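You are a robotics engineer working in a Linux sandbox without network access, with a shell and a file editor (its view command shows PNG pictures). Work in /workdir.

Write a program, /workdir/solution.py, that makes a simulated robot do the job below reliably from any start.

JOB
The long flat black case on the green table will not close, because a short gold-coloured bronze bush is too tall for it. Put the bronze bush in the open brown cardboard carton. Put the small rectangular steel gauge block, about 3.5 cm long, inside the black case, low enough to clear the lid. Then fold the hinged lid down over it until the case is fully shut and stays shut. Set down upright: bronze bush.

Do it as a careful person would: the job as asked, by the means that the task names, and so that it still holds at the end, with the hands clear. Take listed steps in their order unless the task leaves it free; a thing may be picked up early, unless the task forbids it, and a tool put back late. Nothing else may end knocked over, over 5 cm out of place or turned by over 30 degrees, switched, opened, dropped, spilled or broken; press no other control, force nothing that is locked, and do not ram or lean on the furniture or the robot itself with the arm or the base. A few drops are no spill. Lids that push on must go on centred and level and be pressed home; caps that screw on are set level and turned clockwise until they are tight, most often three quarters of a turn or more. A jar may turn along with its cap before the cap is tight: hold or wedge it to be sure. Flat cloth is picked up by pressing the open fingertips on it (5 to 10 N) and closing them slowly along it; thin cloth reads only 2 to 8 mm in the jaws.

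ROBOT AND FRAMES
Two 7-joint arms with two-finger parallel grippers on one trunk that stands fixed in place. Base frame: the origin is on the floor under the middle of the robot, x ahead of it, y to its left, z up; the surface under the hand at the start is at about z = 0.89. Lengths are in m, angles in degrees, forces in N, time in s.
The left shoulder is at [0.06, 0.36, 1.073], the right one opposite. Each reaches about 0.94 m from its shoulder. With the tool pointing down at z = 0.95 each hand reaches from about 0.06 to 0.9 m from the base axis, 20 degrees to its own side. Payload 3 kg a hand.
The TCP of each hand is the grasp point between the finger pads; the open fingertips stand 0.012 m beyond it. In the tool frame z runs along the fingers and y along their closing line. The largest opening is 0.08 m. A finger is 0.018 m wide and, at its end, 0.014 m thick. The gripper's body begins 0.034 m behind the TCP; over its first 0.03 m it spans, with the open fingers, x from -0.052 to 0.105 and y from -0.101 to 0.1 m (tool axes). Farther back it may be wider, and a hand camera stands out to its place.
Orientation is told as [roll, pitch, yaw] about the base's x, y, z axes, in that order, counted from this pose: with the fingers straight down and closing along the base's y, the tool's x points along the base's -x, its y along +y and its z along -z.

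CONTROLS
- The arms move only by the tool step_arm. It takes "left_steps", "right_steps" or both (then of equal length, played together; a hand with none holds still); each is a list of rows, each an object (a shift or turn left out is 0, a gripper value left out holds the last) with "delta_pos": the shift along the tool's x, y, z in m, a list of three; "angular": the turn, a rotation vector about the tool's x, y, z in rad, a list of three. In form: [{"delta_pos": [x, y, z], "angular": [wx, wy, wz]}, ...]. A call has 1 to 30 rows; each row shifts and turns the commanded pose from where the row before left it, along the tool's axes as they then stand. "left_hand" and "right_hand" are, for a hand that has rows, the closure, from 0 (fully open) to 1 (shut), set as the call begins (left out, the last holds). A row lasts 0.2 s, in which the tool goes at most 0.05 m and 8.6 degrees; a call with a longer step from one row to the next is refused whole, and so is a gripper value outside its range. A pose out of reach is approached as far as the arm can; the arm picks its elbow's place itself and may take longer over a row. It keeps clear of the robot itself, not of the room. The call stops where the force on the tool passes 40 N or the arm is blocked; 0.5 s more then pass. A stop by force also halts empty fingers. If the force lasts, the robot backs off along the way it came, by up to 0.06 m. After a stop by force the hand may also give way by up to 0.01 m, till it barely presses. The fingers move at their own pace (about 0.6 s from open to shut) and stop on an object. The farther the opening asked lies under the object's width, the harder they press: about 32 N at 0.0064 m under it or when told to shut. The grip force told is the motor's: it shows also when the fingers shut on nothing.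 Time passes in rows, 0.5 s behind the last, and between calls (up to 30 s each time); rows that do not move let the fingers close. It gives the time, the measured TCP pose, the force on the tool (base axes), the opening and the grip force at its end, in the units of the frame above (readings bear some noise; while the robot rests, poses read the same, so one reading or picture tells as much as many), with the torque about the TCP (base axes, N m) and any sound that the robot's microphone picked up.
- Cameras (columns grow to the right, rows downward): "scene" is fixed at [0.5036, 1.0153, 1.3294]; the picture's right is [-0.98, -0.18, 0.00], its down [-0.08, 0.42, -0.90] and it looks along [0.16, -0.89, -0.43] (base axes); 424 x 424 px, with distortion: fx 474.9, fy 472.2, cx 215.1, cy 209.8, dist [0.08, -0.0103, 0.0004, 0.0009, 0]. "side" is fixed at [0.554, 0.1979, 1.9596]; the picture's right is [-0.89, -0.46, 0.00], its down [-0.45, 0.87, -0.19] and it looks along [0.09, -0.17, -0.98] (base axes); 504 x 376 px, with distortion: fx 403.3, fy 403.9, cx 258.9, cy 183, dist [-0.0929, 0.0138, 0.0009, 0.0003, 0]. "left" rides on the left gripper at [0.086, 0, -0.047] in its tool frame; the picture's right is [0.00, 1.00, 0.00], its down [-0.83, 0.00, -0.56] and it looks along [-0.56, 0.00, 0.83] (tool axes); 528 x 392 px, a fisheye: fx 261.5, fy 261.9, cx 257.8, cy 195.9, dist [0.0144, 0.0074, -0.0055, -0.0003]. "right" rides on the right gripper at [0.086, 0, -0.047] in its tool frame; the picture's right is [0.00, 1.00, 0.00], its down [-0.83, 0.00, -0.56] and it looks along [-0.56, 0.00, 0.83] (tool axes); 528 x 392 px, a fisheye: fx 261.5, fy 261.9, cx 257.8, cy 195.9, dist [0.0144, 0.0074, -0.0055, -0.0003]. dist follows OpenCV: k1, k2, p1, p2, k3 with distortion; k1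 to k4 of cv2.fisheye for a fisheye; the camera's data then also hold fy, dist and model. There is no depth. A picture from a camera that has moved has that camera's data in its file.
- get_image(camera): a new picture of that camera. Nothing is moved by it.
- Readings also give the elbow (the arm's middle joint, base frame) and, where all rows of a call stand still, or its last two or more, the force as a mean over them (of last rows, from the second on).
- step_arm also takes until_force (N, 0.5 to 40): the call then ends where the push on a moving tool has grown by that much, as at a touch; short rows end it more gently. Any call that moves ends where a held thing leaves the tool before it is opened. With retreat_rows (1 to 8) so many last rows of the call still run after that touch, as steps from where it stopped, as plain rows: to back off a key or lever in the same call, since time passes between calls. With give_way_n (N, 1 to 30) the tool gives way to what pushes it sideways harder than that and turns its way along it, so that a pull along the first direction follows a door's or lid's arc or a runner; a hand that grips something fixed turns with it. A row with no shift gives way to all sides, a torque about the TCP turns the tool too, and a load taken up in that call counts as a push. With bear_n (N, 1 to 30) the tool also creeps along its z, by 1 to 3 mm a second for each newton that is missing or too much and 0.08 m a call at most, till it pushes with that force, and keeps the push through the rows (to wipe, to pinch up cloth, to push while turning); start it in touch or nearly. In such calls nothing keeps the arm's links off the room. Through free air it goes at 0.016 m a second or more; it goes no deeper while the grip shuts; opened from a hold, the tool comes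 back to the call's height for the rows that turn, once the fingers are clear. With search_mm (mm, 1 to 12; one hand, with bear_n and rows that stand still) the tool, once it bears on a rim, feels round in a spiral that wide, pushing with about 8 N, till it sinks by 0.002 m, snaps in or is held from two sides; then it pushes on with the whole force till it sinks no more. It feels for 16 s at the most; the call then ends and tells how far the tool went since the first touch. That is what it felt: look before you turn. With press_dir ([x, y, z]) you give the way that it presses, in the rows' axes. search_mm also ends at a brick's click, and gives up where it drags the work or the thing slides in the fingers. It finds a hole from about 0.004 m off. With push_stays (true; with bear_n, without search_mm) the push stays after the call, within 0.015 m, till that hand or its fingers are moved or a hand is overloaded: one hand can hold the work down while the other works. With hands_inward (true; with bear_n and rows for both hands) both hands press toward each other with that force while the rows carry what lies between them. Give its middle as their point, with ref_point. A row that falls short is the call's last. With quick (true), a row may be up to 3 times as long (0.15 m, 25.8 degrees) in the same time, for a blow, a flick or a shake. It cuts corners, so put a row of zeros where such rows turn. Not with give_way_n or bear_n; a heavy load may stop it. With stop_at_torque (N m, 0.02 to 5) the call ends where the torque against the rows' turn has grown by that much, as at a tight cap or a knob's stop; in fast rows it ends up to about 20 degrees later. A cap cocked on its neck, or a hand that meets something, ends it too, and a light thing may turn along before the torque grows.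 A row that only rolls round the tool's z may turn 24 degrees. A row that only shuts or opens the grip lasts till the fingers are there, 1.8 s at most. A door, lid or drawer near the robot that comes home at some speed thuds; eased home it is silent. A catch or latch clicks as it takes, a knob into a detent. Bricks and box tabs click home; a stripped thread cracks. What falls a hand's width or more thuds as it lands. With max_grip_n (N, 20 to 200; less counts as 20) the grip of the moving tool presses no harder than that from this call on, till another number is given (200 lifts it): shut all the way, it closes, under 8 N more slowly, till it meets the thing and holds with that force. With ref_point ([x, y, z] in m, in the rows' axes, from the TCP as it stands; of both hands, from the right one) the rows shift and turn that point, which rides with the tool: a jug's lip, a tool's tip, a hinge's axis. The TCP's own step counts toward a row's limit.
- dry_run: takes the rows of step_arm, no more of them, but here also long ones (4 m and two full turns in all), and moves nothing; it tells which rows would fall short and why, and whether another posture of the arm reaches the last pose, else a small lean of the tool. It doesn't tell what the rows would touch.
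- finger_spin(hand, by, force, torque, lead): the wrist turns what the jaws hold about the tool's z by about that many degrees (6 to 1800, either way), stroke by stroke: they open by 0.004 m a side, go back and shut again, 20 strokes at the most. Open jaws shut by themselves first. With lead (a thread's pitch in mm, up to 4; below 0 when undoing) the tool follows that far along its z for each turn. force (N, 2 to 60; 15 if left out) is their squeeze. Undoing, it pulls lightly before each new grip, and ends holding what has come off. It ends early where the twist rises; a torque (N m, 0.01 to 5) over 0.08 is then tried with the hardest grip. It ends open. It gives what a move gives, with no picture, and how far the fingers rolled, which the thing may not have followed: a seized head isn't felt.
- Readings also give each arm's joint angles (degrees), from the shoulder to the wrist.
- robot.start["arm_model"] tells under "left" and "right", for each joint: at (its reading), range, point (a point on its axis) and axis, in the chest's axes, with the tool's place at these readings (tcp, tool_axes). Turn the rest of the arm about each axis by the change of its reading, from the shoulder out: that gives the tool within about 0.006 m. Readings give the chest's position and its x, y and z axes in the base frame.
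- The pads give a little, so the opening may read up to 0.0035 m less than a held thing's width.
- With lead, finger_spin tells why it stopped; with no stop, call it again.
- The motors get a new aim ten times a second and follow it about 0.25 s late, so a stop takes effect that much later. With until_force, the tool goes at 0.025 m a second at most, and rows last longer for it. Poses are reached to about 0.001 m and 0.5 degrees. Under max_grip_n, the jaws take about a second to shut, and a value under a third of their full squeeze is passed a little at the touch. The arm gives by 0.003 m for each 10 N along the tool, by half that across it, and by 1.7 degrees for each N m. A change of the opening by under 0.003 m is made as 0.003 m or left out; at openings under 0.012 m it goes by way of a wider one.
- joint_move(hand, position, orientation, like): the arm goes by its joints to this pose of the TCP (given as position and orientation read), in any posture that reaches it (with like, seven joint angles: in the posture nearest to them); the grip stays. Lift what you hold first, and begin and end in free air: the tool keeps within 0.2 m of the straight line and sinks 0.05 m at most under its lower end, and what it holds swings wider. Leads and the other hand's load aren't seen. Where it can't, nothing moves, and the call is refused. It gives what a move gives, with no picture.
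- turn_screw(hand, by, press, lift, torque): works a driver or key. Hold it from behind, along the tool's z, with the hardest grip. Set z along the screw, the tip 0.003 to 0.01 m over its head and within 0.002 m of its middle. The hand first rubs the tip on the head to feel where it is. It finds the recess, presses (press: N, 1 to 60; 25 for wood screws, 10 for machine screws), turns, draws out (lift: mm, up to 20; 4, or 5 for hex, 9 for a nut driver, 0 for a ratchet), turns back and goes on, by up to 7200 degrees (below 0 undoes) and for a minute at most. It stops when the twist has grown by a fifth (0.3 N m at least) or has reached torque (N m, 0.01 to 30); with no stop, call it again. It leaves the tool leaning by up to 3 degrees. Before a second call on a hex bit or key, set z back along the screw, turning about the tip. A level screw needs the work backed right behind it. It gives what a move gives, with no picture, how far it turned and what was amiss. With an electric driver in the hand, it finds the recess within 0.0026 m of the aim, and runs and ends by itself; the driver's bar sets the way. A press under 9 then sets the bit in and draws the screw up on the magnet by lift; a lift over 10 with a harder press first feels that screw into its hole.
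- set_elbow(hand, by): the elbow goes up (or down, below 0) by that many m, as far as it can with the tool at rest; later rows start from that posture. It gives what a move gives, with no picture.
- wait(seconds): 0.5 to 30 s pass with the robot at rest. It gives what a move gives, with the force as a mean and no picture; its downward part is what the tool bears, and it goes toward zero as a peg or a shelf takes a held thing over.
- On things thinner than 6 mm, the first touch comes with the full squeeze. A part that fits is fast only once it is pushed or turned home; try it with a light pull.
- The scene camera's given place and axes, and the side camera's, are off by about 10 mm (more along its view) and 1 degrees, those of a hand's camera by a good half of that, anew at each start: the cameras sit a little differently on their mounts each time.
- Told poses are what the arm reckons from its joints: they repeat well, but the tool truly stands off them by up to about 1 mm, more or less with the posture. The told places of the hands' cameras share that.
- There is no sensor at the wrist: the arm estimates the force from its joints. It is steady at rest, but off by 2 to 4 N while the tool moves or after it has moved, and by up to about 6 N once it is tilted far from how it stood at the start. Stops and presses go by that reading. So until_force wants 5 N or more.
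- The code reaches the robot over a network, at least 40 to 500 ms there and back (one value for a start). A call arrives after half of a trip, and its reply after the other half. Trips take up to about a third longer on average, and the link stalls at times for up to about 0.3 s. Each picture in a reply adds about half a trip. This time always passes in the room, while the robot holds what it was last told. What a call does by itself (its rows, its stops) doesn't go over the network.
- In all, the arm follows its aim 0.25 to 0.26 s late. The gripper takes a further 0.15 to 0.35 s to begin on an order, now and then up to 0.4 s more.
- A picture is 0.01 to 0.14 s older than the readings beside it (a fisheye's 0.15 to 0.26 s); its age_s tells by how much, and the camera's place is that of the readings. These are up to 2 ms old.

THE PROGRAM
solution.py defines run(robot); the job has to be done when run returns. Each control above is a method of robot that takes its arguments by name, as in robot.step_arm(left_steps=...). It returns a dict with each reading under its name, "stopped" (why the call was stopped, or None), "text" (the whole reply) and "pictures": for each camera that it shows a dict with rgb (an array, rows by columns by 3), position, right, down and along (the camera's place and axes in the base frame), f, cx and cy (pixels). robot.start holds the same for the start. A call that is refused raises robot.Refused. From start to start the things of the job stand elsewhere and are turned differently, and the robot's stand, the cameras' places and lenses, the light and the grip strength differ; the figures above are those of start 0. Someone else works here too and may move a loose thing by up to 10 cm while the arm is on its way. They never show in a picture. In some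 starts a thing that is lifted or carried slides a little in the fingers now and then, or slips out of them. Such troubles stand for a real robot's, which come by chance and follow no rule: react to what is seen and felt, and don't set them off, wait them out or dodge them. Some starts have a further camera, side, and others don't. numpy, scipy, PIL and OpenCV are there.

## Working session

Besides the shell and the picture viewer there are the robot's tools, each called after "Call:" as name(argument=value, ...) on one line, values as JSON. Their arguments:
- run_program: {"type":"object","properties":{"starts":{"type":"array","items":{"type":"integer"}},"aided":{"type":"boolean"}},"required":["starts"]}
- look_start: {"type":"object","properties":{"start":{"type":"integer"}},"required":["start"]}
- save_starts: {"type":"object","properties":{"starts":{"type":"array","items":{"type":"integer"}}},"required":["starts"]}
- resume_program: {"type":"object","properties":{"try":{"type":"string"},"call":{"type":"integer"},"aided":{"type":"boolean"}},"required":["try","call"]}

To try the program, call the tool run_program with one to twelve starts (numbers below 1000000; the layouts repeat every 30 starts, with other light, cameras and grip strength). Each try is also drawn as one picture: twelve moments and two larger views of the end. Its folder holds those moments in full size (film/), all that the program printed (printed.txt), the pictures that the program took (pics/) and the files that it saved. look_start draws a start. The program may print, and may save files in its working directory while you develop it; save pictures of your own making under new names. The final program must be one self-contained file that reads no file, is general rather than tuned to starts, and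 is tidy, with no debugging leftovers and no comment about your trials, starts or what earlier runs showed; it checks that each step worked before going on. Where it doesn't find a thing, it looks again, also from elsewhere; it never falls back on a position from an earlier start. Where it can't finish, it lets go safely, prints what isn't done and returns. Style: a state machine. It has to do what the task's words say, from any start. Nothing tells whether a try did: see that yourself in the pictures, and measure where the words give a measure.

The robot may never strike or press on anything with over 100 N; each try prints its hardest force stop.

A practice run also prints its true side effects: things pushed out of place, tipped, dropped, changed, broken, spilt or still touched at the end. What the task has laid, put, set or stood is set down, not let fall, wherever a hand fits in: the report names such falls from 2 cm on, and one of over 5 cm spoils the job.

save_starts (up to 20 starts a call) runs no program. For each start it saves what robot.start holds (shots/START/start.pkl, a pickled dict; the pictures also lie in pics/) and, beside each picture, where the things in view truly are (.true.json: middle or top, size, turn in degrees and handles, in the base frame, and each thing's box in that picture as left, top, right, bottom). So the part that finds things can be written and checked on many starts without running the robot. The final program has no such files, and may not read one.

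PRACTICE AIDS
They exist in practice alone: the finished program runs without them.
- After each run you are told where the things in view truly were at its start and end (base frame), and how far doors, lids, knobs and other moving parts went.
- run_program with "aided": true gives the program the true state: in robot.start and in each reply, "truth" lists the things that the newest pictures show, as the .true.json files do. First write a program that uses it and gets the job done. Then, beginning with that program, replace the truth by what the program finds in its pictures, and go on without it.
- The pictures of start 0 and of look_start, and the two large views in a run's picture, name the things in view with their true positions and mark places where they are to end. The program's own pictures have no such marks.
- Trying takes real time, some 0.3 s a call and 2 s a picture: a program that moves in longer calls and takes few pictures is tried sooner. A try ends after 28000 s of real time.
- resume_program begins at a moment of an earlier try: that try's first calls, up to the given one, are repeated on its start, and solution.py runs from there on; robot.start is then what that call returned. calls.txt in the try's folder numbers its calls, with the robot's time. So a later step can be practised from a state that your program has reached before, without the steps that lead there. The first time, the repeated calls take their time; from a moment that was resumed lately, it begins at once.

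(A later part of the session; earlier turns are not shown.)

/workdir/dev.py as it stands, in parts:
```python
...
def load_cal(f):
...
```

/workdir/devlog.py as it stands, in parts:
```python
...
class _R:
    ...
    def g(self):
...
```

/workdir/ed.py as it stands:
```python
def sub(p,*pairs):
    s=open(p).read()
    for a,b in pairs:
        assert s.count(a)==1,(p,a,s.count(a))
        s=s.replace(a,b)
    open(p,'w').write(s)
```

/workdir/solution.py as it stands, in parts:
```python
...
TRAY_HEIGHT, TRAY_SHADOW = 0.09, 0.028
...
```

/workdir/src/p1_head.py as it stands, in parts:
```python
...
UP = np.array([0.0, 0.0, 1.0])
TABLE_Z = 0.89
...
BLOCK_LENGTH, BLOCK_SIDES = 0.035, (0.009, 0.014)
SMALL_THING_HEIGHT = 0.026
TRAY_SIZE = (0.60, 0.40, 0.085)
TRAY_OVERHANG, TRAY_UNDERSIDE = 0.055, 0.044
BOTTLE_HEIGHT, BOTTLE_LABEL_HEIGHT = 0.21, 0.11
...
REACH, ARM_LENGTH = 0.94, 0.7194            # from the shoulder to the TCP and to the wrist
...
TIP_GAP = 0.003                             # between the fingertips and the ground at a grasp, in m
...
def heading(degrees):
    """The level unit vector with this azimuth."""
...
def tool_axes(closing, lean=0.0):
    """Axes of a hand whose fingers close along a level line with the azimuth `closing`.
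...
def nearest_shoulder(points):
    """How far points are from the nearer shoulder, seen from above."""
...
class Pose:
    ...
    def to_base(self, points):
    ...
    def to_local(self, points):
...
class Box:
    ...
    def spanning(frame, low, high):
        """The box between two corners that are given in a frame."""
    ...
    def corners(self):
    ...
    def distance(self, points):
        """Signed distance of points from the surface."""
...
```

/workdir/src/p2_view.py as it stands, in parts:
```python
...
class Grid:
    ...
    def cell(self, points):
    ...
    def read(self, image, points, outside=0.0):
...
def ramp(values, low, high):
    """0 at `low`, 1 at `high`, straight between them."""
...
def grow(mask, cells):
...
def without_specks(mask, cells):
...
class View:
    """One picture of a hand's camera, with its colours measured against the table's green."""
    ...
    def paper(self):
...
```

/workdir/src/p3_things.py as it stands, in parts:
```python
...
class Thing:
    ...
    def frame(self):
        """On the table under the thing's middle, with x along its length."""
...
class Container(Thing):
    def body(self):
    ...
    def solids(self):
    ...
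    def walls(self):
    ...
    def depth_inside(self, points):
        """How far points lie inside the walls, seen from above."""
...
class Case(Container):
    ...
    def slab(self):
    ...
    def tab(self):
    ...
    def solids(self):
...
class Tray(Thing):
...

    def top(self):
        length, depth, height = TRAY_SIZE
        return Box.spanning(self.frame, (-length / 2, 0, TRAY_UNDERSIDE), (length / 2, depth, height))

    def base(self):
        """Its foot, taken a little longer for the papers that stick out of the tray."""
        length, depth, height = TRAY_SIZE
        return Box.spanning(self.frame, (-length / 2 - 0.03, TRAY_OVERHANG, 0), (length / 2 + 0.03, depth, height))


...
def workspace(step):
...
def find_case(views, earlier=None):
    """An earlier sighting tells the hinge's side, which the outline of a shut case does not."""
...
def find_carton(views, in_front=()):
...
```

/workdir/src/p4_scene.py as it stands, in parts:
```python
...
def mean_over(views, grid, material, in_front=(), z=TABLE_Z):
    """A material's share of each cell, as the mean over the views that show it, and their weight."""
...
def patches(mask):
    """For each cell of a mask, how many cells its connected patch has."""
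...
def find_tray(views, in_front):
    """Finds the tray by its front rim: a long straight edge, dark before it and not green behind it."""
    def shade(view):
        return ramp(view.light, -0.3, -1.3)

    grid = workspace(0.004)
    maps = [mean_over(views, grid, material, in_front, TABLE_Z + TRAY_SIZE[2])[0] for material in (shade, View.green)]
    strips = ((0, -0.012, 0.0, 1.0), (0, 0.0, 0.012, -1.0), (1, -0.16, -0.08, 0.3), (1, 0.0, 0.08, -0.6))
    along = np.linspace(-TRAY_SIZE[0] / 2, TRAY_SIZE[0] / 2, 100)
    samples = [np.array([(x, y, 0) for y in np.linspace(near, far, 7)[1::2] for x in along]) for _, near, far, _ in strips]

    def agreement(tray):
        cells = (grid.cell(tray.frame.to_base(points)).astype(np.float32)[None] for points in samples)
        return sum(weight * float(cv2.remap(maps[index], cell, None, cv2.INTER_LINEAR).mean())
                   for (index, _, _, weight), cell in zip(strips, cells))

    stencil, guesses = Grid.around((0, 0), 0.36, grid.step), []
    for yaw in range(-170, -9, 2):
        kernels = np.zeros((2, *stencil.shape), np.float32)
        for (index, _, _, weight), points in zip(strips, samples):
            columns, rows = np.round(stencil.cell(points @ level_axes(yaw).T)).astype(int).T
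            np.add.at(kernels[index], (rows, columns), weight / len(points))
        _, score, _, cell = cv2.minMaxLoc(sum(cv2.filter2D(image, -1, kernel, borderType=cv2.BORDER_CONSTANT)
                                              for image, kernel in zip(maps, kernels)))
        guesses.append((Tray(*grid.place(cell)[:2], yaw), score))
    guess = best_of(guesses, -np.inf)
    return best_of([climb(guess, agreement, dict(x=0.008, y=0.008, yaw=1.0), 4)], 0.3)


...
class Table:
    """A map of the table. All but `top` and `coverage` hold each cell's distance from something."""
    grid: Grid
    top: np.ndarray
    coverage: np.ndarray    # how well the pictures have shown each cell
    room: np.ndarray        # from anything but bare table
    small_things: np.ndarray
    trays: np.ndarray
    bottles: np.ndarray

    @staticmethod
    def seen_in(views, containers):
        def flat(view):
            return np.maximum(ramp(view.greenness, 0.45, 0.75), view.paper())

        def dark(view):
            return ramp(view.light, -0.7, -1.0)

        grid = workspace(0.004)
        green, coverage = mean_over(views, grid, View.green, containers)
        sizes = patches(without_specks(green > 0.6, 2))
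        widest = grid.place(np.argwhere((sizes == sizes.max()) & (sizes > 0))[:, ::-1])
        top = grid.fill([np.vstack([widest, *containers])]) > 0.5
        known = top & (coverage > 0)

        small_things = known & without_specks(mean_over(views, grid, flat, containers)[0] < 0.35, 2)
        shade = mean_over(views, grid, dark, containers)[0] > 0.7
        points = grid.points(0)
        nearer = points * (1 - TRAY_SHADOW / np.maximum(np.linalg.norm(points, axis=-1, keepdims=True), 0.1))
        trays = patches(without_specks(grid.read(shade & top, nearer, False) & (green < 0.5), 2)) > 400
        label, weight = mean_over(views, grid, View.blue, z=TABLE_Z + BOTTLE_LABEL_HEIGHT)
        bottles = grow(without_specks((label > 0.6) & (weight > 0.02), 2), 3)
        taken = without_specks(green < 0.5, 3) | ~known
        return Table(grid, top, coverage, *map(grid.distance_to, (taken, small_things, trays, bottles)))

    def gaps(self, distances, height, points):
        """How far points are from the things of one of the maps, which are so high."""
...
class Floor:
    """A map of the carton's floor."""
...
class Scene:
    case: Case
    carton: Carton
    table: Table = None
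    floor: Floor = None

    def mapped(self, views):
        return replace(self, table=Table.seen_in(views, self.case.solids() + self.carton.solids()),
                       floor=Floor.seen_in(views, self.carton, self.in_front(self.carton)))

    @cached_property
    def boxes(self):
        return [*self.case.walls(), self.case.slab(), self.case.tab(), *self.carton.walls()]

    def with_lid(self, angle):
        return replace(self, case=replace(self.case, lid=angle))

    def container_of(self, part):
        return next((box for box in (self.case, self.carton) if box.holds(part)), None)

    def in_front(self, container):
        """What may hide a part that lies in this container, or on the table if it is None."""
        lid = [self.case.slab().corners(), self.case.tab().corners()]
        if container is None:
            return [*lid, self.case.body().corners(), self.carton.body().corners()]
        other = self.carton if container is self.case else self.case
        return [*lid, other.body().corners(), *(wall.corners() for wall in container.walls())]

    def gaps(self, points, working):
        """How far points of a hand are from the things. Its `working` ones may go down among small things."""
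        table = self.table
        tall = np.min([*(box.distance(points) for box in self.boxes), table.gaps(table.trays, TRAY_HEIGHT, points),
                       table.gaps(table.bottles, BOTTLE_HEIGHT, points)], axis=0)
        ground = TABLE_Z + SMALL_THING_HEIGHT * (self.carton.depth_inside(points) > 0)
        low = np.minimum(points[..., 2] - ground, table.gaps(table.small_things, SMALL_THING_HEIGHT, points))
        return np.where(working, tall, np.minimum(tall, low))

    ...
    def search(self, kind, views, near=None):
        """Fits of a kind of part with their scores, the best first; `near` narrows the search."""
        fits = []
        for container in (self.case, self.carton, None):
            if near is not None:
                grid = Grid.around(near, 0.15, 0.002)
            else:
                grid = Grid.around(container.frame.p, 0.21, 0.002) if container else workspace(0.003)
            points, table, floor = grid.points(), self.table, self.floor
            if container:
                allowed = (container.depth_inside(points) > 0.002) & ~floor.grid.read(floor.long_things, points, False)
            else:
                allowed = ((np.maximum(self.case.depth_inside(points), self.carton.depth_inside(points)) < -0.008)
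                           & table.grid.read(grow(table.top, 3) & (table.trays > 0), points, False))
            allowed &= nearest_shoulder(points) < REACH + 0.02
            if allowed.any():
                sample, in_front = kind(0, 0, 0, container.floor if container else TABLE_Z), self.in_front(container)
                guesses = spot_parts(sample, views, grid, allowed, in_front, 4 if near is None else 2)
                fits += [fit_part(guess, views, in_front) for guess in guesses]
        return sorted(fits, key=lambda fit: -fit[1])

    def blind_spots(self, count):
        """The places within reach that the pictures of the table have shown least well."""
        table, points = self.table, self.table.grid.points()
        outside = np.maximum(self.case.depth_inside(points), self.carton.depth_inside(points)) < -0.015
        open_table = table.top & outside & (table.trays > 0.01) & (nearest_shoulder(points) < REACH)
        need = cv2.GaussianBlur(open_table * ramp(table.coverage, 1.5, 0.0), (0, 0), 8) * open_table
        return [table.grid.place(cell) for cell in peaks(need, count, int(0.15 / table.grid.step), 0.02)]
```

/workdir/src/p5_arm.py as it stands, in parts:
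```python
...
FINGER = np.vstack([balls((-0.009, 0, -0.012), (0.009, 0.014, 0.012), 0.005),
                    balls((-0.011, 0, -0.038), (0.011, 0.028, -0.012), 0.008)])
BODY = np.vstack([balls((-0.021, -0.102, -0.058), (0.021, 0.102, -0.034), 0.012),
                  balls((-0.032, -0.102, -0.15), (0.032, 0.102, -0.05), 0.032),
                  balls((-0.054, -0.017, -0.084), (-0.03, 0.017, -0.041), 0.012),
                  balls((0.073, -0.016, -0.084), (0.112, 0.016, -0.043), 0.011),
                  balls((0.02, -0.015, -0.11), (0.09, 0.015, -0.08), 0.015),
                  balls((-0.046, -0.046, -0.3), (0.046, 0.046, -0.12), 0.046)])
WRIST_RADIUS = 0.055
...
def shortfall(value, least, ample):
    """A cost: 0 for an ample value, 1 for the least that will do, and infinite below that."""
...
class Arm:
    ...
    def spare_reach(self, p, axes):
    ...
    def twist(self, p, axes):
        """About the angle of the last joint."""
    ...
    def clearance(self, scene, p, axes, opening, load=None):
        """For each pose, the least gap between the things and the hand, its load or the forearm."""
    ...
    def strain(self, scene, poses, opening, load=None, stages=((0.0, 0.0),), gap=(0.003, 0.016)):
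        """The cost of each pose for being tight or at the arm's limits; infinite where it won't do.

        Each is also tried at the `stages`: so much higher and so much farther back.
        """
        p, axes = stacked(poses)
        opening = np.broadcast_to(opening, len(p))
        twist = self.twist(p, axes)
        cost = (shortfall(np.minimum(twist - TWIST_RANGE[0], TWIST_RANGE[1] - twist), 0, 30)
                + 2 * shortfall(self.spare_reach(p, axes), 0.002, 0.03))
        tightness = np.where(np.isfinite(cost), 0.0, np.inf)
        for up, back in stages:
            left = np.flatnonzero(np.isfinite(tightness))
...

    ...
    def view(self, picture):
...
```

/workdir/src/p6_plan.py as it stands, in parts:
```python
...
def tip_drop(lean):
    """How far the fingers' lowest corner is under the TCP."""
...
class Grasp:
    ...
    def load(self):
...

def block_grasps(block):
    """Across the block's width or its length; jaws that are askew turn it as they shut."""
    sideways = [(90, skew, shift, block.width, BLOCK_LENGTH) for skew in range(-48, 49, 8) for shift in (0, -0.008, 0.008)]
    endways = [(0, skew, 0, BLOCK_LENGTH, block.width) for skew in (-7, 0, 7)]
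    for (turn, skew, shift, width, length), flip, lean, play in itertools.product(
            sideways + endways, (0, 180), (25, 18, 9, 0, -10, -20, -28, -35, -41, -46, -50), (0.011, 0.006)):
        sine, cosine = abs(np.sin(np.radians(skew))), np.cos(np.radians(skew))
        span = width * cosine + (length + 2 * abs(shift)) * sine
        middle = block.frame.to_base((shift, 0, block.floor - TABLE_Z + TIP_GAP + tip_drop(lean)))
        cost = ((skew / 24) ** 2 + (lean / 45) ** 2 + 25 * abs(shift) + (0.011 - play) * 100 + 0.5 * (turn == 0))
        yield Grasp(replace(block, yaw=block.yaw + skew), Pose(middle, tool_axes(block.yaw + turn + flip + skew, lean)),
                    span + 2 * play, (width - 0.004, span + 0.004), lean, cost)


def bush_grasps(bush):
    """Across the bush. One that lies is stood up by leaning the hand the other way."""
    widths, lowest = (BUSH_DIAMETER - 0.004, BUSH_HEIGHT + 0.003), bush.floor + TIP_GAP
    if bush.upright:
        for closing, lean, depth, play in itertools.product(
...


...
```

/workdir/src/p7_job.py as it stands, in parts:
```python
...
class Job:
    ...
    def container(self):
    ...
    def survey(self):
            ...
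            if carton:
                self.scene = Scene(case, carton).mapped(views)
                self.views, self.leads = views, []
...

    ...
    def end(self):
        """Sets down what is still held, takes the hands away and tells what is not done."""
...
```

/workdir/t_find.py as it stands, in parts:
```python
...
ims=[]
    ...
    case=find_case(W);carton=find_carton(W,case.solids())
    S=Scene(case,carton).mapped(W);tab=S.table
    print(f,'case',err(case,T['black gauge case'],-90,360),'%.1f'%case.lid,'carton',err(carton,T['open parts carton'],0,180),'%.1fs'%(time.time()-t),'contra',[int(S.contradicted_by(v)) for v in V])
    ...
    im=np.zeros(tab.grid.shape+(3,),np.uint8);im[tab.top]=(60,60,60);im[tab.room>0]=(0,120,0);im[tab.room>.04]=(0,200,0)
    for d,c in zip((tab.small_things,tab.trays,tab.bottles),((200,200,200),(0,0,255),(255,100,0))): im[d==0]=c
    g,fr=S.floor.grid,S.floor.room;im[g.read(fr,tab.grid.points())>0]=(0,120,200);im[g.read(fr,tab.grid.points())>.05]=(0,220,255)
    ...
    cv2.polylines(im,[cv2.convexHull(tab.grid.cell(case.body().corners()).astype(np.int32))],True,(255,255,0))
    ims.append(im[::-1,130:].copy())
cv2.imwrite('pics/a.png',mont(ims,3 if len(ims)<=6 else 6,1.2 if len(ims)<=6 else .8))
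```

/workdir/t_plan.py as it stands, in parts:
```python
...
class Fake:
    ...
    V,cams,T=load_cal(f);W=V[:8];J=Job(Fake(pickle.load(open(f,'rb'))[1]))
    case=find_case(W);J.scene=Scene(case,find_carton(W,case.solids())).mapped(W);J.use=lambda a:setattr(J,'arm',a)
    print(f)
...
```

```bash
cd /workdir && python3 - <<'E'
from ed import sub
sub('src/p1_head.py',("TRAY_SIZE = (0.60, 0.40, 0.085)","TRAY_SIZE = (0.60, 0.40, 0.085)"))
sub('src/p3_things.py',('''    def top(self):
        length, depth, height = TRAY_SIZE
        return Box.spanning(self.frame, (-length / 2, 0, TRAY_UNDERSIDE), (length / 2, depth, height))

    def base(self):
        """Its foot, taken a little longer for the papers that stick out of the tray."""
        length, depth, height = TRAY_SIZE
        return Box.spanning(self.frame, (-length / 2 - 0.03, TRAY_OVERHANG, 0), (length / 2 + 0.03, depth, height))
''','''    def boxes(self):
        """Its top and its foot; the foot is taken longer, for the papers that stick out of the tray."""
        x, depth, height = TRAY_SIZE[0] / 2, *TRAY_SIZE[1:]
        return [Box.spanning(self.frame, (-x - 0.005, 0, TRAY_UNDERSIDE), (x + 0.005, depth, height)),
                Box.spanning(self.frame, (-x - 0.035, TRAY_OVERHANG, 0), (x + 0.035, depth, height))]
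'''))
sub('src/p4_scene.py',
("dict(x=0.008, y=0.008, yaw=1.0), 4)], 0.3)","dict(x=0.008, y=0.008, yaw=1.0), 4)], 0.5)"),
("    trays: np.ndarray\n",""),
('''    def seen_in(views, containers):
        def flat(view):
            return np.maximum(ramp(view.greenness, 0.45, 0.75), view.paper())

        def dark(view):
            return ramp(view.light, -0.7, -1.0)

        grid = workspace(0.004)
        green, coverage = mean_over(views, grid, View.green, containers)
''','''    def seen_in(views, containers, in_front):
        def flat(view):
            return np.maximum(ramp(view.greenness, 0.45, 0.75), view.paper())

        grid = workspace(0.004)
        green, coverage = mean_over(views, grid, View.green, in_front)
'''),
('''flat, containers)[0] < 0.35, 2)
        shade = mean_over(views, grid, dark, containers)[0] > 0.7
        points = grid.points(0)
        nearer = points * (1 - TRAY_SHADOW / np.maximum(np.linalg.norm(points, axis=-1, keepdims=True), 0.1))
        trays = patches(without_specks(grid.read(shade & top, nearer, False) & (green < 0.5), 2)) > 400
''','''flat, in_front)[0] < 0.35, 2)
'''),
("(taken, small_things, trays, bottles)","(taken, small_things, bottles)"),
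('''    carton: Carton
    table: Table = None
    floor: Floor = None

    def mapped(self, views):
        return replace(self, table=Table.seen_in(views, self.case.solids() + self.carton.solids()),
                       floor=Floor.seen_in(views, self.carton, self.in_front(self.carton)))

    @cached_property
    def boxes(self):
        return [*self.case.walls(), self.case.slab(), self.case.tab(), *self.carton.walls()]
''','''    carton: Carton
    furniture: tuple = ()       # of boxes
    table: Table = None
    floor: Floor = None

    @staticmethod
    def seen_in(views, case, carton):
        containers = case.solids() + carton.solids()
        tray = find_tray(views, containers)
        scene = Scene(case, carton, tuple(tray.boxes()) if tray else ())
        return replace(scene, table=Table.seen_in(views, containers, scene.in_front(None)),
                       floor=Floor.seen_in(views, carton, scene.in_front(carton)))

    @cached_property
    def boxes(self):
        return [*self.case.walls(), self.case.slab(), self.case.tab(), *self.carton.walls(), *self.furniture]
'''),
('''        lid = [self.case.slab().corners(), self.case.tab().corners()]
        if container is None:
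            return [*lid, self.case.body().corners(), self.carton.body().corners()]
        other = self.carton if container is self.case else self.case
        return [*lid, other.body().corners(), *(wall.corners() for wall in container.walls())]
''','''        boxes = [self.case.slab(), self.case.tab(), *(self.furniture if container is None else ())]
        for box in (self.case, self.carton):
            boxes += box.walls() if box is container else [box.body()]
        return [box.corners() for box in boxes]

    def on_open_table(self, points, margin):
        """Which points of the table's plane lie on the table, so far from all that stands on it."""
        boxes = [self.case.body(), self.carton.body(), *self.furniture]
        free = np.min([box.distance(points) for box in boxes], axis=0) > margin
        return free & self.table.grid.read(grow(self.table.top, 3), points, False)
'''),
('''        tall = np.min([*(box.distance(points) for box in self.boxes), table.gaps(table.trays, TRAY_HEIGHT, points),
                       table.gaps(table.bottles, BOTTLE_HEIGHT, points)], axis=0)
''','''        tall = np.min([box.distance(points) for box in self.boxes] + [table.gaps(table.bottles, BOTTLE_HEIGHT, points)],
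                      axis=0)
'''),
('''            points, table, floor = grid.points(), self.table, self.floor
''','''            points, floor = grid.points(), self.floor
'''),
('''                allowed = ((np.maximum(self.case.depth_inside(points), self.carton.depth_inside(points)) < -0.008)
                           & table.grid.read(grow(table.top, 3) & (table.trays > 0), points, False))
''','''                allowed = self.on_open_table(points, 0.002)
'''),
('''        outside = np.maximum(self.case.depth_inside(points), self.carton.depth_inside(points)) < -0.015
        open_table = table.top & outside & (table.trays > 0.01) & (nearest_shoulder(points) < REACH)
''','''        open_table = table.top & self.on_open_table(points, 0.01) & (nearest_shoulder(points) < REACH)
'''))
sub('src/p7_job.py',("Scene(case, carton).mapped(views)","Scene.seen_in(views, case, carton)"))
sub('t_find.py',("Scene(case,carton).mapped(W)","Scene.seen_in(W,case,carton)"),("(tab.small_things,tab.trays,tab.bottles),((200,200,200),(0,0,255),(255,100,0))","(tab.small_things,tab.bottles),((200,200,200),(255,100,0))"),("    ims.append(","    for b in S.furniture: cv2.polylines(im,[cv2.convexHull(tab.grid.cell(b.corners()).astype(np.int32))],True,(0,0,255))\n    ims.append("))
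sub('t_plan.py',("Scene(case,find_carton(W,case.solids())).mapped(W)","Scene.seen_in(W,case,find_carton(W,case.solids()))"))
E
python3 t_find.py
cat > t_12.py <<'E'
from t_plan import *
f='data/s12.pkl'
V,cams,T=load_cal(f);W=V[:8];J=Job(Fake(pickle.load(open(f,'rb'))[1]))
case=find_case(W);S=Scene.seen_in(W,case,find_carton(W,case.solids()))
for a in J.arms:
  print(a.side)
  for lean in (-62,-56,-50,-44,-38,25,28):
    o=[]
    for c in range(60,125,8):
        for flip in (0,180):
            A=tool_axes(c+flip,lean)
            if A[0,2]<0: continue
            p=np.array([0.924,0.032,TABLE_Z+TIP_GAP+tip_drop(lean)])-0.003*heading(c-90)
            o.append('%d:%+.0f/%+.0f'%(c,a.spare_reach(p,A)*1e3,a.clearance(S,p[None],A[None],0.048)[0]*1e3))
    print(lean,' '.join(o),'twist %.0f'%a.twist(p,tool_axes(c+(0 if lean>0 else 180),lean)))
E
python3 t_12.py
```

```text
data/s0.pkl case (-3.5 -1.5 0.0) 102.8 carton (-2.0 4.0 -0.9) 3.0s contra [0, 0, 0, 0, 0, 0, 0, 0, 0, 0, 0]
     bush *(1.5 0.4 -66.2) h0.025 0.88, *(0.9 1.0 -73.8) h0.025 0.81, [0.73 0.35 Cart] 0.52, [0.77 0.25 Cart] 0.47 3.3s
    block *(0.5 0.8 1.0) h0.014 0.77, [0.65 0.36 None] 0.34, [0.53 0.39 None] 0.27, [0.51 -0.03 None] 0.23 1.5s
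    block *(-1.0 1.1 1.0) h0.014 0.83, *(-0.9 1.0 1.0) h0.014 0.83 0.3s
data/s1.pkl case (-0.5 -2.0 -0.8) 105.0 carton (-1.0 4.5 -0.2) 2.7s contra [0, 0, 0, 0, 0, 0, 0, 0, 0, 0, 0]
     bush *(1.5 -2.9 -67.5) h0.025 0.87, *(1.4 -2.4 -67.5) h0.025 0.86, [0.72 0.40 Cart] 0.67, [0.64 0.31 Cart] 0.27 2.1s
    block *(0.0 -1.0 0.5) h0.014 0.78, [0.52 0.30 None] 0.40, [0.92 -0.18 None] 0.34, [0.64 -0.09 Case] 0.28 1.7s
    block *(-0.1 -1.0 0.5) h0.014 0.85, [0.66 -0.08 Case] 0.26, [0.67 -0.03 Case] 0.20, [0.71 -0.01 None] 0.00 0.2s
data/s11.pkl case (-2.0 -0.5 -0.4) 99.4 carton (3.0 2.0 -0.4) 2.7s contra [0, 0, 0, 0, 0, 0, 0, 0, 0, 0, 0]
     bush *(0.4 0.8 -25.0) h0.025 0.86, [0.69 -0.12 Cart] 0.51, [0.69 -0.12 Cart] 0.51, [0.56 -0.07 None] 0.37 3.7s
    block *(0.7 0.4 1.0) h0.014 0.82, [0.68 -0.81 None] 0.30, [0.42 -0.51 Case] 0.05, [0.32 -0.47 Case] 0.00 1.2s
    block *(0.4 0.9 1.0) h0.014 0.80, [0.52 -0.61 None] 0.18, [0.48 -0.61 Case] 0.00 0.2s
data/s12.pkl case (-4.0 -1.5 -0.4) 103.5 carton (-2.5 -2.5 0.2) 2.5s contra [0, 0, 0, 0, 0, 0, 0, 0, 0, 0, 0]
     bush *(1.4 -1.8 -70.0) h0.025 0.87, *(0.7 -0.0 -62.5) h0.025 0.83, [0.44 0.14 Cart] 0.49, [0.66 0.41 Cart] 0.00 1.8s
    block *(-0.6 -0.9 -1.2) h0.014 0.77, [0.96 -0.04 None] 0.27, [0.66 -0.05 Case] 0.14, [0.65 0.02 Case] 0.09 1.3s
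    block *(-0.5 0.6 2.5) h0.014 0.74, [0.92 -0.12 None] 0.25, [0.78 -0.04 Case] 0.00 0.3s
data/s16.pkl case (1.5 -2.5 -0.8) 103.5 carton (-2.0 3.0 -1.2) 2.8s contra [0, 0, 0, 0, 0, 0, 0, 0, 0, 0, 0]
     bush *(0.4 -2.6 -57.5) h0.025 0.88, *(0.3 -2.5 -81.2) h0.025 0.88, [0.72 0.45 Cart] 0.51, [0.72 0.45 Cart] 0.41 2.2s
    block *(-1.3 -0.0 -1.2) h0.014 0.65, [0.82 -0.12 None] 0.38, [0.76 -0.43 None] 0.36, [0.85 -0.53 None] 0.25 1.3s
    block *(-1.3 -0.6 -1.2) h0.014 0.60, [0.81 -0.12 None] 0.29, [0.83 -0.05 Case] 0.00 0.2s
data/s7.pkl case (2.0 -2.0 0.0) 102.8 carton (1.5 2.0 0.0) 2.7s contra [0, 0, 0, 0, 0, 0, 0, 0, 0, 0, 0]
     bush *(1.1 0.4 -82.5) h0.025 0.84, *(1.3 -0.1 -75.0) h0.025 0.84, [0.74 0.27 Cart] 0.35, [0.45 -0.14 None] 0.21 2.5s
    block *(0.6 -0.0 -0.5) h0.014 0.70, [0.65 -0.04 Case] 0.28, [0.64 -0.04 Case] 0.27, [0.64 -0.04 Case] 0.25 1.7s
    block *(1.4 -0.1 2.0) h0.014 0.70, *(1.3 0.3 2.0) h0.014 0.70, [0.66 -0.07 Case] 0.35, [0.78 -0.10 Case] 0.00 0.2s
right
-62 60:-58/-29 68:-42/-39 76:-29/-42 84:-21/-60 92:-17/-53 100:-15/-53 108:-16/-52 116:-16/-50 124:-16/-54 twist -209
-56 60:-61/-25 68:-45/-35 76:-33/-36 84:-24/-55 92:-19/-50 100:-16/-58 108:-15/-57 116:-15/-54 124:-16/-53 twist -202
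-50 60:-65/-22 68:-50/-27 76:-38/-29 84:-29/-45 92:-23/-51 100:-19/-49 108:-18/-56 116:-17/-60 124:-18/-55 twist -198
-44 60:-70/-25 68:-56/-25 76:-45/-20 84:-36/-32 92:-29/-38 100:-25/-41 108:-23/-47 116:-23/-55 124:-24/-52 twist -196
-38 60:-76/-30 68:-63/-28 76:-53/-19 84:-45/-18 92:-38/-25 100:-34/-27 108:-32/-32 116:-31/-36 124:-32/-35 twist -194
25 60:-94/-31 68:-84/-31 76:-77/-29 84:-70/-16 92:-65/-7 100:-61/-5 108:-59/-6 116:-59/-7 124:-60/-8 twist -12
28 60:-89/-31 68:-79/-31 76:-70/-27 84:-63/-14 92:-58/-5 100:-54/-4 108:-52/-5 116:-52/-7 124:-53/-9 twist -12
left
-62 60:+8/-38 68:+8/-30 76:+8/-36 84:+9/-40 92:+8/-36 100:+3/-46 108:-6/-39 116:-18/-18 124:-35/-35 twist -98
-56 60:+9/-21 68:+9/-24 76:+9/-24 84:+8/-30 92:+5/-31 100:-0/-28 108:-9/-17 116:-21/-2 124:-37/-20 twist -102
-50 60:+6/-22 68:+7/-22 76:+7/-11 84:+5/-7 92:+1/-8 100:-5/-4 108:-14/+5 116:-26/+4 124:-41/-14 twist -106
-44 60:+1/-25 68:+2/-25 76:+1/-15 84:-1/-2 92:-5/+3 100:-12/+6 108:-21/+9 116:-32/+4 124:-46/-12 twist -109
-38 60:-8/-30 68:-7/-28 76:-7/-19 84:-10/-6 92:-14/+1 100:-20/+4 108:-29/+7 116:-40/+6 124:-52/-8 twist -113
25 60:-35/-31 68:-34/-31 76:-35/-29 84:-37/-16 92:-41/-7 100:-46/-5 108:-52/-6 116:-60/-7 124:-70/-8 twist 61
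28 60:-28/-31 68:-27/-31 76:-28/-27 84:-30/-14 92:-34/-5 100:-39/-4 108:-46/-5 116:-55/-6 124:-65/-7 twist 63
```

View /workdir/pics/a.png

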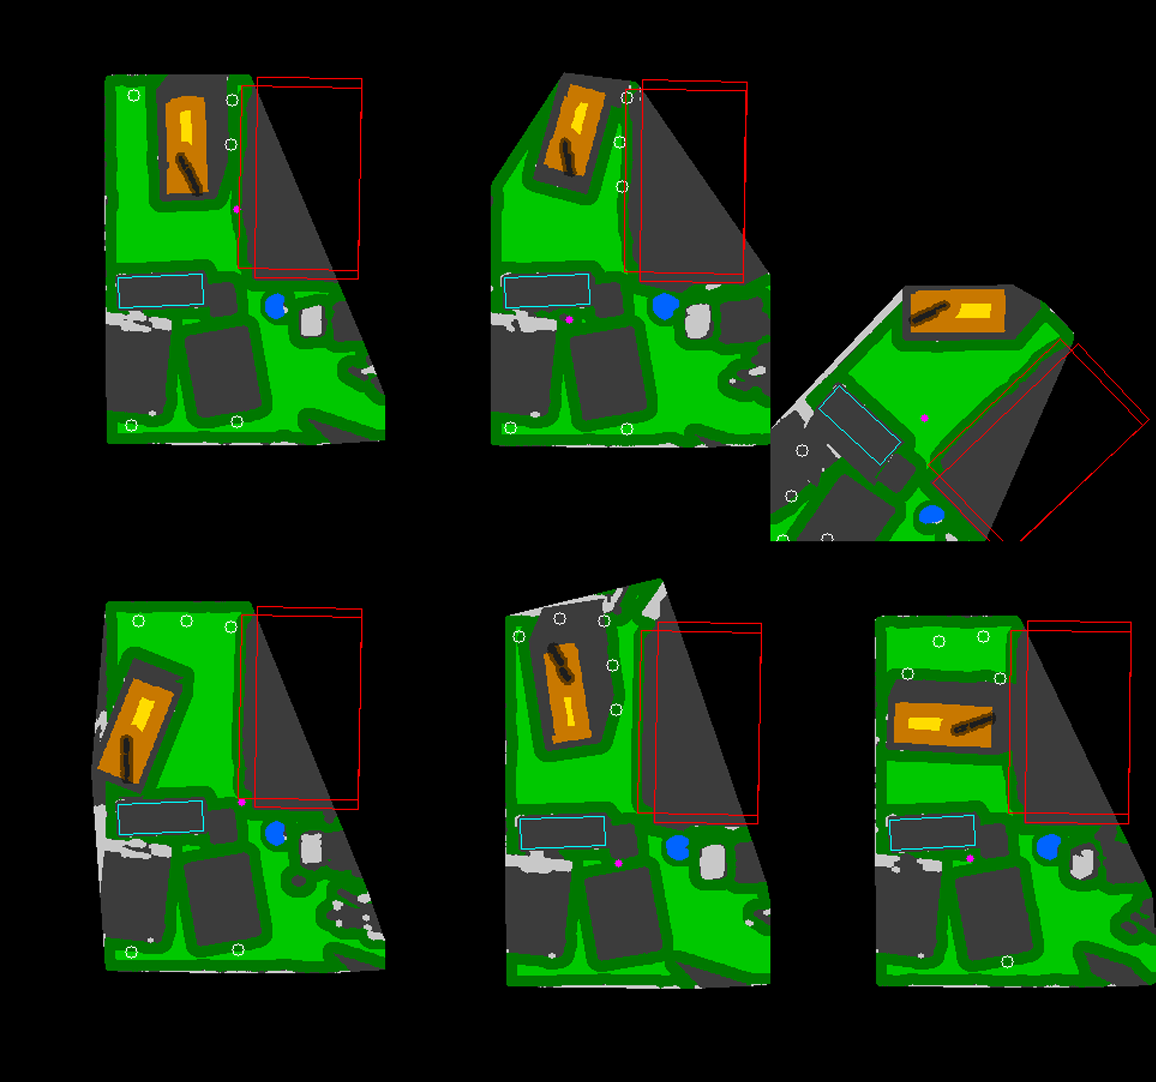

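```bash
cd /workdir && cat > t_12.py <<'E'
from t_plan import *
f='data/s12.pkl'
V,cams,T=load_cal(f);W=V[:8];J=Job(Fake(pickle.load(open(f,'rb'))[1]))
case=find_case(W);S=Scene.seen_in(W,case,find_carton(W,case.solids()))
names=['cw']*4+['slab','tab']+['kw']*4+['traytop','traybase']
class Spy:
    def __init__(s,S): s.S=S
    def gaps(s,pts,w):
        s.pts=pts[0];s.g=s.S.gaps(pts,w)[0];s.w=w;return s.g[None]
def why(a,S,p,A,op):
    sp=Spy(S);c=a.clearance(sp,p[None],A[None],op)[0]
    radii=np.concatenate([FINGER[:,3],FINGER[:,3],BODY[:,3],[WRIST_RADIUS]*6])
    out=[]
    d=np.array([b.distance(sp.pts)-radii for b in S.boxes]+[np.where(sp.w,1,sp.pts[:,2]-TABLE_Z-radii)]+[sp.g-radii])
    for k in np.argsort(d.min(1))[:4]:
        i=d[k].argmin();out.append('%s %+.0f @%s'%((names+['table','all'])[k],d[k,i]*1e3,((sp.pts[i]-p)@A).round(3).tolist()))
    return '; '.join(out)
if __name__=='__main__':
  a=J.arms[1]
  for lean in (-56,-50,-44):
    for c in (84,92,100):
        A=tool_axes(c+180,lean)
        p=np.array([0.924,0.032,TABLE_Z+TIP_GAP+tip_drop(lean)])-0.003*heading(c-90)
        print(lean,c,'%.0f'%(a.spare_reach(p,A)*1e3),why(a,S,p,A,0.048))
  import json
  print(json.dumps(a.robot.start['arm_model']['left'],default=lambda x:np.round(x,4).tolist()))
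E
python3 t_12.py
```

```text
-56 84 8 cw -30 @[-0.112, 0.01, -0.208]; all -30 @[-0.112, 0.01, -0.208]; kw -16 @[-0.106, -0.069, -0.278]; table -15 @[-0.112, 0.01, -0.208]
-56 92 5 cw -31 @[-0.111, -0.016, -0.208]; all -31 @[-0.111, -0.016, -0.208]; table -14 @[-0.111, -0.016, -0.208]; kw -6 @[-0.091, -0.097, -0.274]
-56 100 -0 cw -28 @[-0.107, -0.036, -0.208]; all -28 @[-0.107, -0.036, -0.208]; table -10 @[-0.107, -0.036, -0.208]; tab -0 @[-0.0, 0.07, -0.118]
-50 84 5 cw -7 @[-0.111, 0.021, -0.208]; all -7 @[-0.111, 0.021, -0.208]; kw +0 @[-0.119, -0.063, -0.273]; traytop +2 @[0.009, -0.09, -0.046]
-50 92 1 cw -8 @[-0.112, -0.004, -0.208]; all -8 @[-0.112, -0.004, -0.208]; traytop +5 @[0.003, -0.032, -0.02]; table +8 @[-0.042, -0.005, -0.053]
-50 100 -5 cw -4 @[-0.11, -0.025, -0.208]; all -4 @[-0.11, -0.025, -0.208]; table +8 @[-0.042, -0.005, -0.053]; tab +8 @[-0.0, 0.07, -0.118]
-44 84 -1 all -2 @[0.009, -0.09, -0.046]; traytop -2 @[0.009, -0.09, -0.046]; table +15 @[-0.042, -0.005, -0.053]; cw +19 @[-0.109, 0.028, -0.208]
-44 92 -5 all +3 @[0.003, -0.032, -0.02]; traytop +3 @[0.003, -0.032, -0.02]; table +15 @[-0.042, -0.005, -0.053]; tab +17 @[0.0, 0.07, -0.118]
-44 100 -12 all +6 @[0.003, -0.032, -0.02]; traytop +6 @[0.003, -0.032, -0.02]; table +15 @[-0.042, -0.005, -0.053]; tab +17 @[-0.0, 0.07, -0.118]
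{"at": [3.29, -4.73, 3.17, 105.98, 0.46, 78.61, 6.41], "range": [[-164.0, 164.0], [-99.0, 99.0], [-164.0, 164.0], [6.0, 174.0], [-164.0, 164.0], [-33.0, 179.0], [-209.0, 119.0]], "point": [[0.06, 0.36, 0.0], [0.06, 0.36, 0.0], [0.034, 0.3615, 0.3149], [0.1157, 0.3522, 0.3217], [0.5059, 0.3082, 0.3277], [0.5059, 0.3082, 0.3277], [0.5936, 0.298, 0.2209]], "axis": [[0.0, 0.0, -1.0], [0.0573, 0.9984, 0.0], [0.0824, -0.0047, -0.9966], [0.1122, 0.9937, 0.0046], [-0.9747, 0.1091, 0.1951], [0.1106, 0.9939, -0.0034], [-0.002, 0.0036, 1.0]], "slides": [false, false, false, false, false, false, false], "tcp": [0.5938, 0.2977, 0.1209], "tool_axes": [[-1.0, -0.001, -0.002], [-0.001, 1.0, -0.0037], [0.002, -0.0036, -1.0]]}
```

```bash
cd /workdir && python3 - <<'E'
import re
s=open('src/p6_plan.py').read()
a=s.index('def block_grasps');b=s.index('def bush_grasps')
s=s[:a]+'''def block_grasps(block):
    """Across the block's width, where jaws that are askew turn it as they shut, or from end to end."""
    holds = []      # the closing line, the shift of the TCP, the part as it is held, the width that it has, a cost
    for skew, shift in itertools.product(range(-48, 49, 8), (0, -0.008, 0.008)):
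        holds.append((90 + skew, shift * heading(0), skew, block.width, (skew / 24) ** 2 + 25 * abs(shift)))
    for skew, shift in itertools.product(range(-35, 36, 7), (0, -0.004, 0.004)):
        if not shift or abs(skew) < 25:
            holds.append((skew, shift * heading(90 + skew), 0, BLOCK_LENGTH, 0.5 + (skew / 20) ** 2 + 150 * abs(shift)))
    corners = block.frame.to_local(block.solids()[0])
    for (closing, shift, turn, width, cost), flip, lean, play in itertools.product(
            holds, (0, 180), (25, 18, 9, 0, -10, -20, -28, -35, -40, -44, -47, -50), (0.011, 0.006)):
        span = 2 * np.abs((corners - shift) @ heading(closing)).max()
        middle = block.frame.to_base(shift + (block.floor - TABLE_Z + TIP_GAP + tip_drop(lean)) * UP)
        yield Grasp(replace(block, yaw=block.yaw + turn), Pose(middle, tool_axes(block.yaw + closing + flip, lean)),
                    span + 2 * play, (width - 0.005, span + 0.004), lean, cost + (lean / 45) ** 2 + 100 * (0.011 - play))


'''+s[b:]
open('src/p6_plan.py','w').write(s)
from ed import sub
sub('src/p5_arm.py',("shortfall(self.spare_reach(p, axes), 0.002, 0.03)","shortfall(self.spare_reach(p, axes), 0.0, 0.03)"))
E
python3 t_plan.py
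```

```text
data/s0.pkl
   GRASP direct True lid 103 left lean 14->14 closing 0 z 0.914 open 0.047 cost 0.22 total 1.12 4.7s skew 0
         [ 0.661 -0.065  0.914] closing 0 gap 0.026 reach 0.098 twist -58
         [0.721 0.448 0.913] closing 87 gap 0.016 reach 0.187 twist -12
   GRASP direct True lid 103 left lean -28->-28 closing -94 z 0.908 open 0.045 cost 1.03 total 2.41 0.9s skew 16
         [0.902 0.207 0.908] closing -94 gap 0.009 reach 0.038 twist -172
         [ 0.662 -0.061  0.912] closing 147 gap 0.011 reach 0.069 twist 86
   lid right [ 0.661 -0.18   0.983] -177.00000000000003
data/s1.pkl
   GRASP direct True lid 105 left lean 0->0 closing 20 z 0.920 open 0.047 cost 0.56 total 1.17 5.0s skew 0
         [ 0.661 -0.068  0.92 ] closing 20 gap 0.012 reach 0.068 twist -35
         [0.77  0.534 0.919] closing -70 gap 0.012 reach 0.075 twist -174
   SWING_LID direct True lid 85 right lean 25->25 closing 162 z 0.908 open 0.051 cost 1.51 total 2.08 5.3s skew 24
         [ 0.729 -0.168  0.908] closing 162 gap 0.012 reach 0.156 twist -63
         [ 0.658 -0.059  0.912] closing 26 gap 0.013 reach 0.130 twist 96
   lid right [ 0.663 -0.183  0.981] -177.75
data/s11.pkl
   GRASP direct True lid 99 right lean 14->14 closing -20 z 0.914 open 0.047 cost 0.22 total 1.18 2.9s skew 0
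         [ 0.42  -0.512  0.914] closing -20 gap 0.017 reach 0.412 twist 93
         [ 0.773 -0.119  0.913] closing 6 gap 0.016 reach 0.040 twist 106
   GRASP direct True lid 99 right lean 18->18 closing 30 z 0.907 open 0.031 cost 0.16 total 0.27 3.3s skew 0
         [ 0.633 -0.492  0.907] closing 30 gap 0.026 reach 0.260 twist 53
         [ 0.418 -0.514  0.911] closing -18 gap 0.014 reach 0.416 twist 93
   lid right [ 0.344 -0.595  0.986] 137.62500000000003
data/s12.pkl
   GRASP direct True lid 104 left lean 14->14 closing 0 z 0.914 open 0.047 cost 0.22 total 0.73 3.2s skew 0
         [ 0.66  -0.017  0.914] closing 0 gap 0.025 reach 0.123 twist -61
         [0.572 0.322 0.913] closing 63 gap 0.016 reach 0.337 twist -26
No hand can take the gauge block.
   lid right [ 0.66  -0.131  0.983] -177.375
data/s16.pkl
   GRASP direct True lid 104 left lean 14->14 closing 0 z 0.914 open 0.047 cost 0.22 total 1.43 3.3s skew 0
         [ 0.709 -0.068  0.914] closing 0 gap 0.025 reach 0.055 twist -60
         [0.742 0.356 0.913] closing -82 gap 0.017 reach 0.070 twist -172
   GRASP direct True lid 104 right lean -40->-40 closing -18 z 0.908 open 0.066 cost 4.99 total 6.30 3.2s skew 48
         [ 0.889 -0.174  0.908] closing -18 gap 0.018 reach 0.014 twist 107
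         [ 0.716 -0.062  0.912] closing -178 gap 0.016 reach 0.021 twist -65
   lid right [ 0.715 -0.182  0.983] -177.75
data/s7.pkl
   GRASP direct True lid 103 left lean 14->14 closing 0 z 0.914 open 0.047 cost 0.22 total 0.88 5.2s skew 0
         [ 0.66  -0.065  0.914] closing 0 gap 0.027 reach 0.099 twist -58
         [0.647 0.278 0.913] closing 171 gap 0.016 reach 0.212 twist 93
   SWING_LID direct True lid 85 right lean 25->25 closing -173 z 0.908 open 0.031 cost 0.51 total 0.93 2.9s skew 0
         [ 0.786 -0.161  0.908] closing -173 gap 0.013 reach 0.061 twist -88
         [ 0.657 -0.06   0.912] closing 27 gap 0.015 reach 0.133 twist 96
   lid right [ 0.667 -0.181  0.983] -177.00000000000003
```

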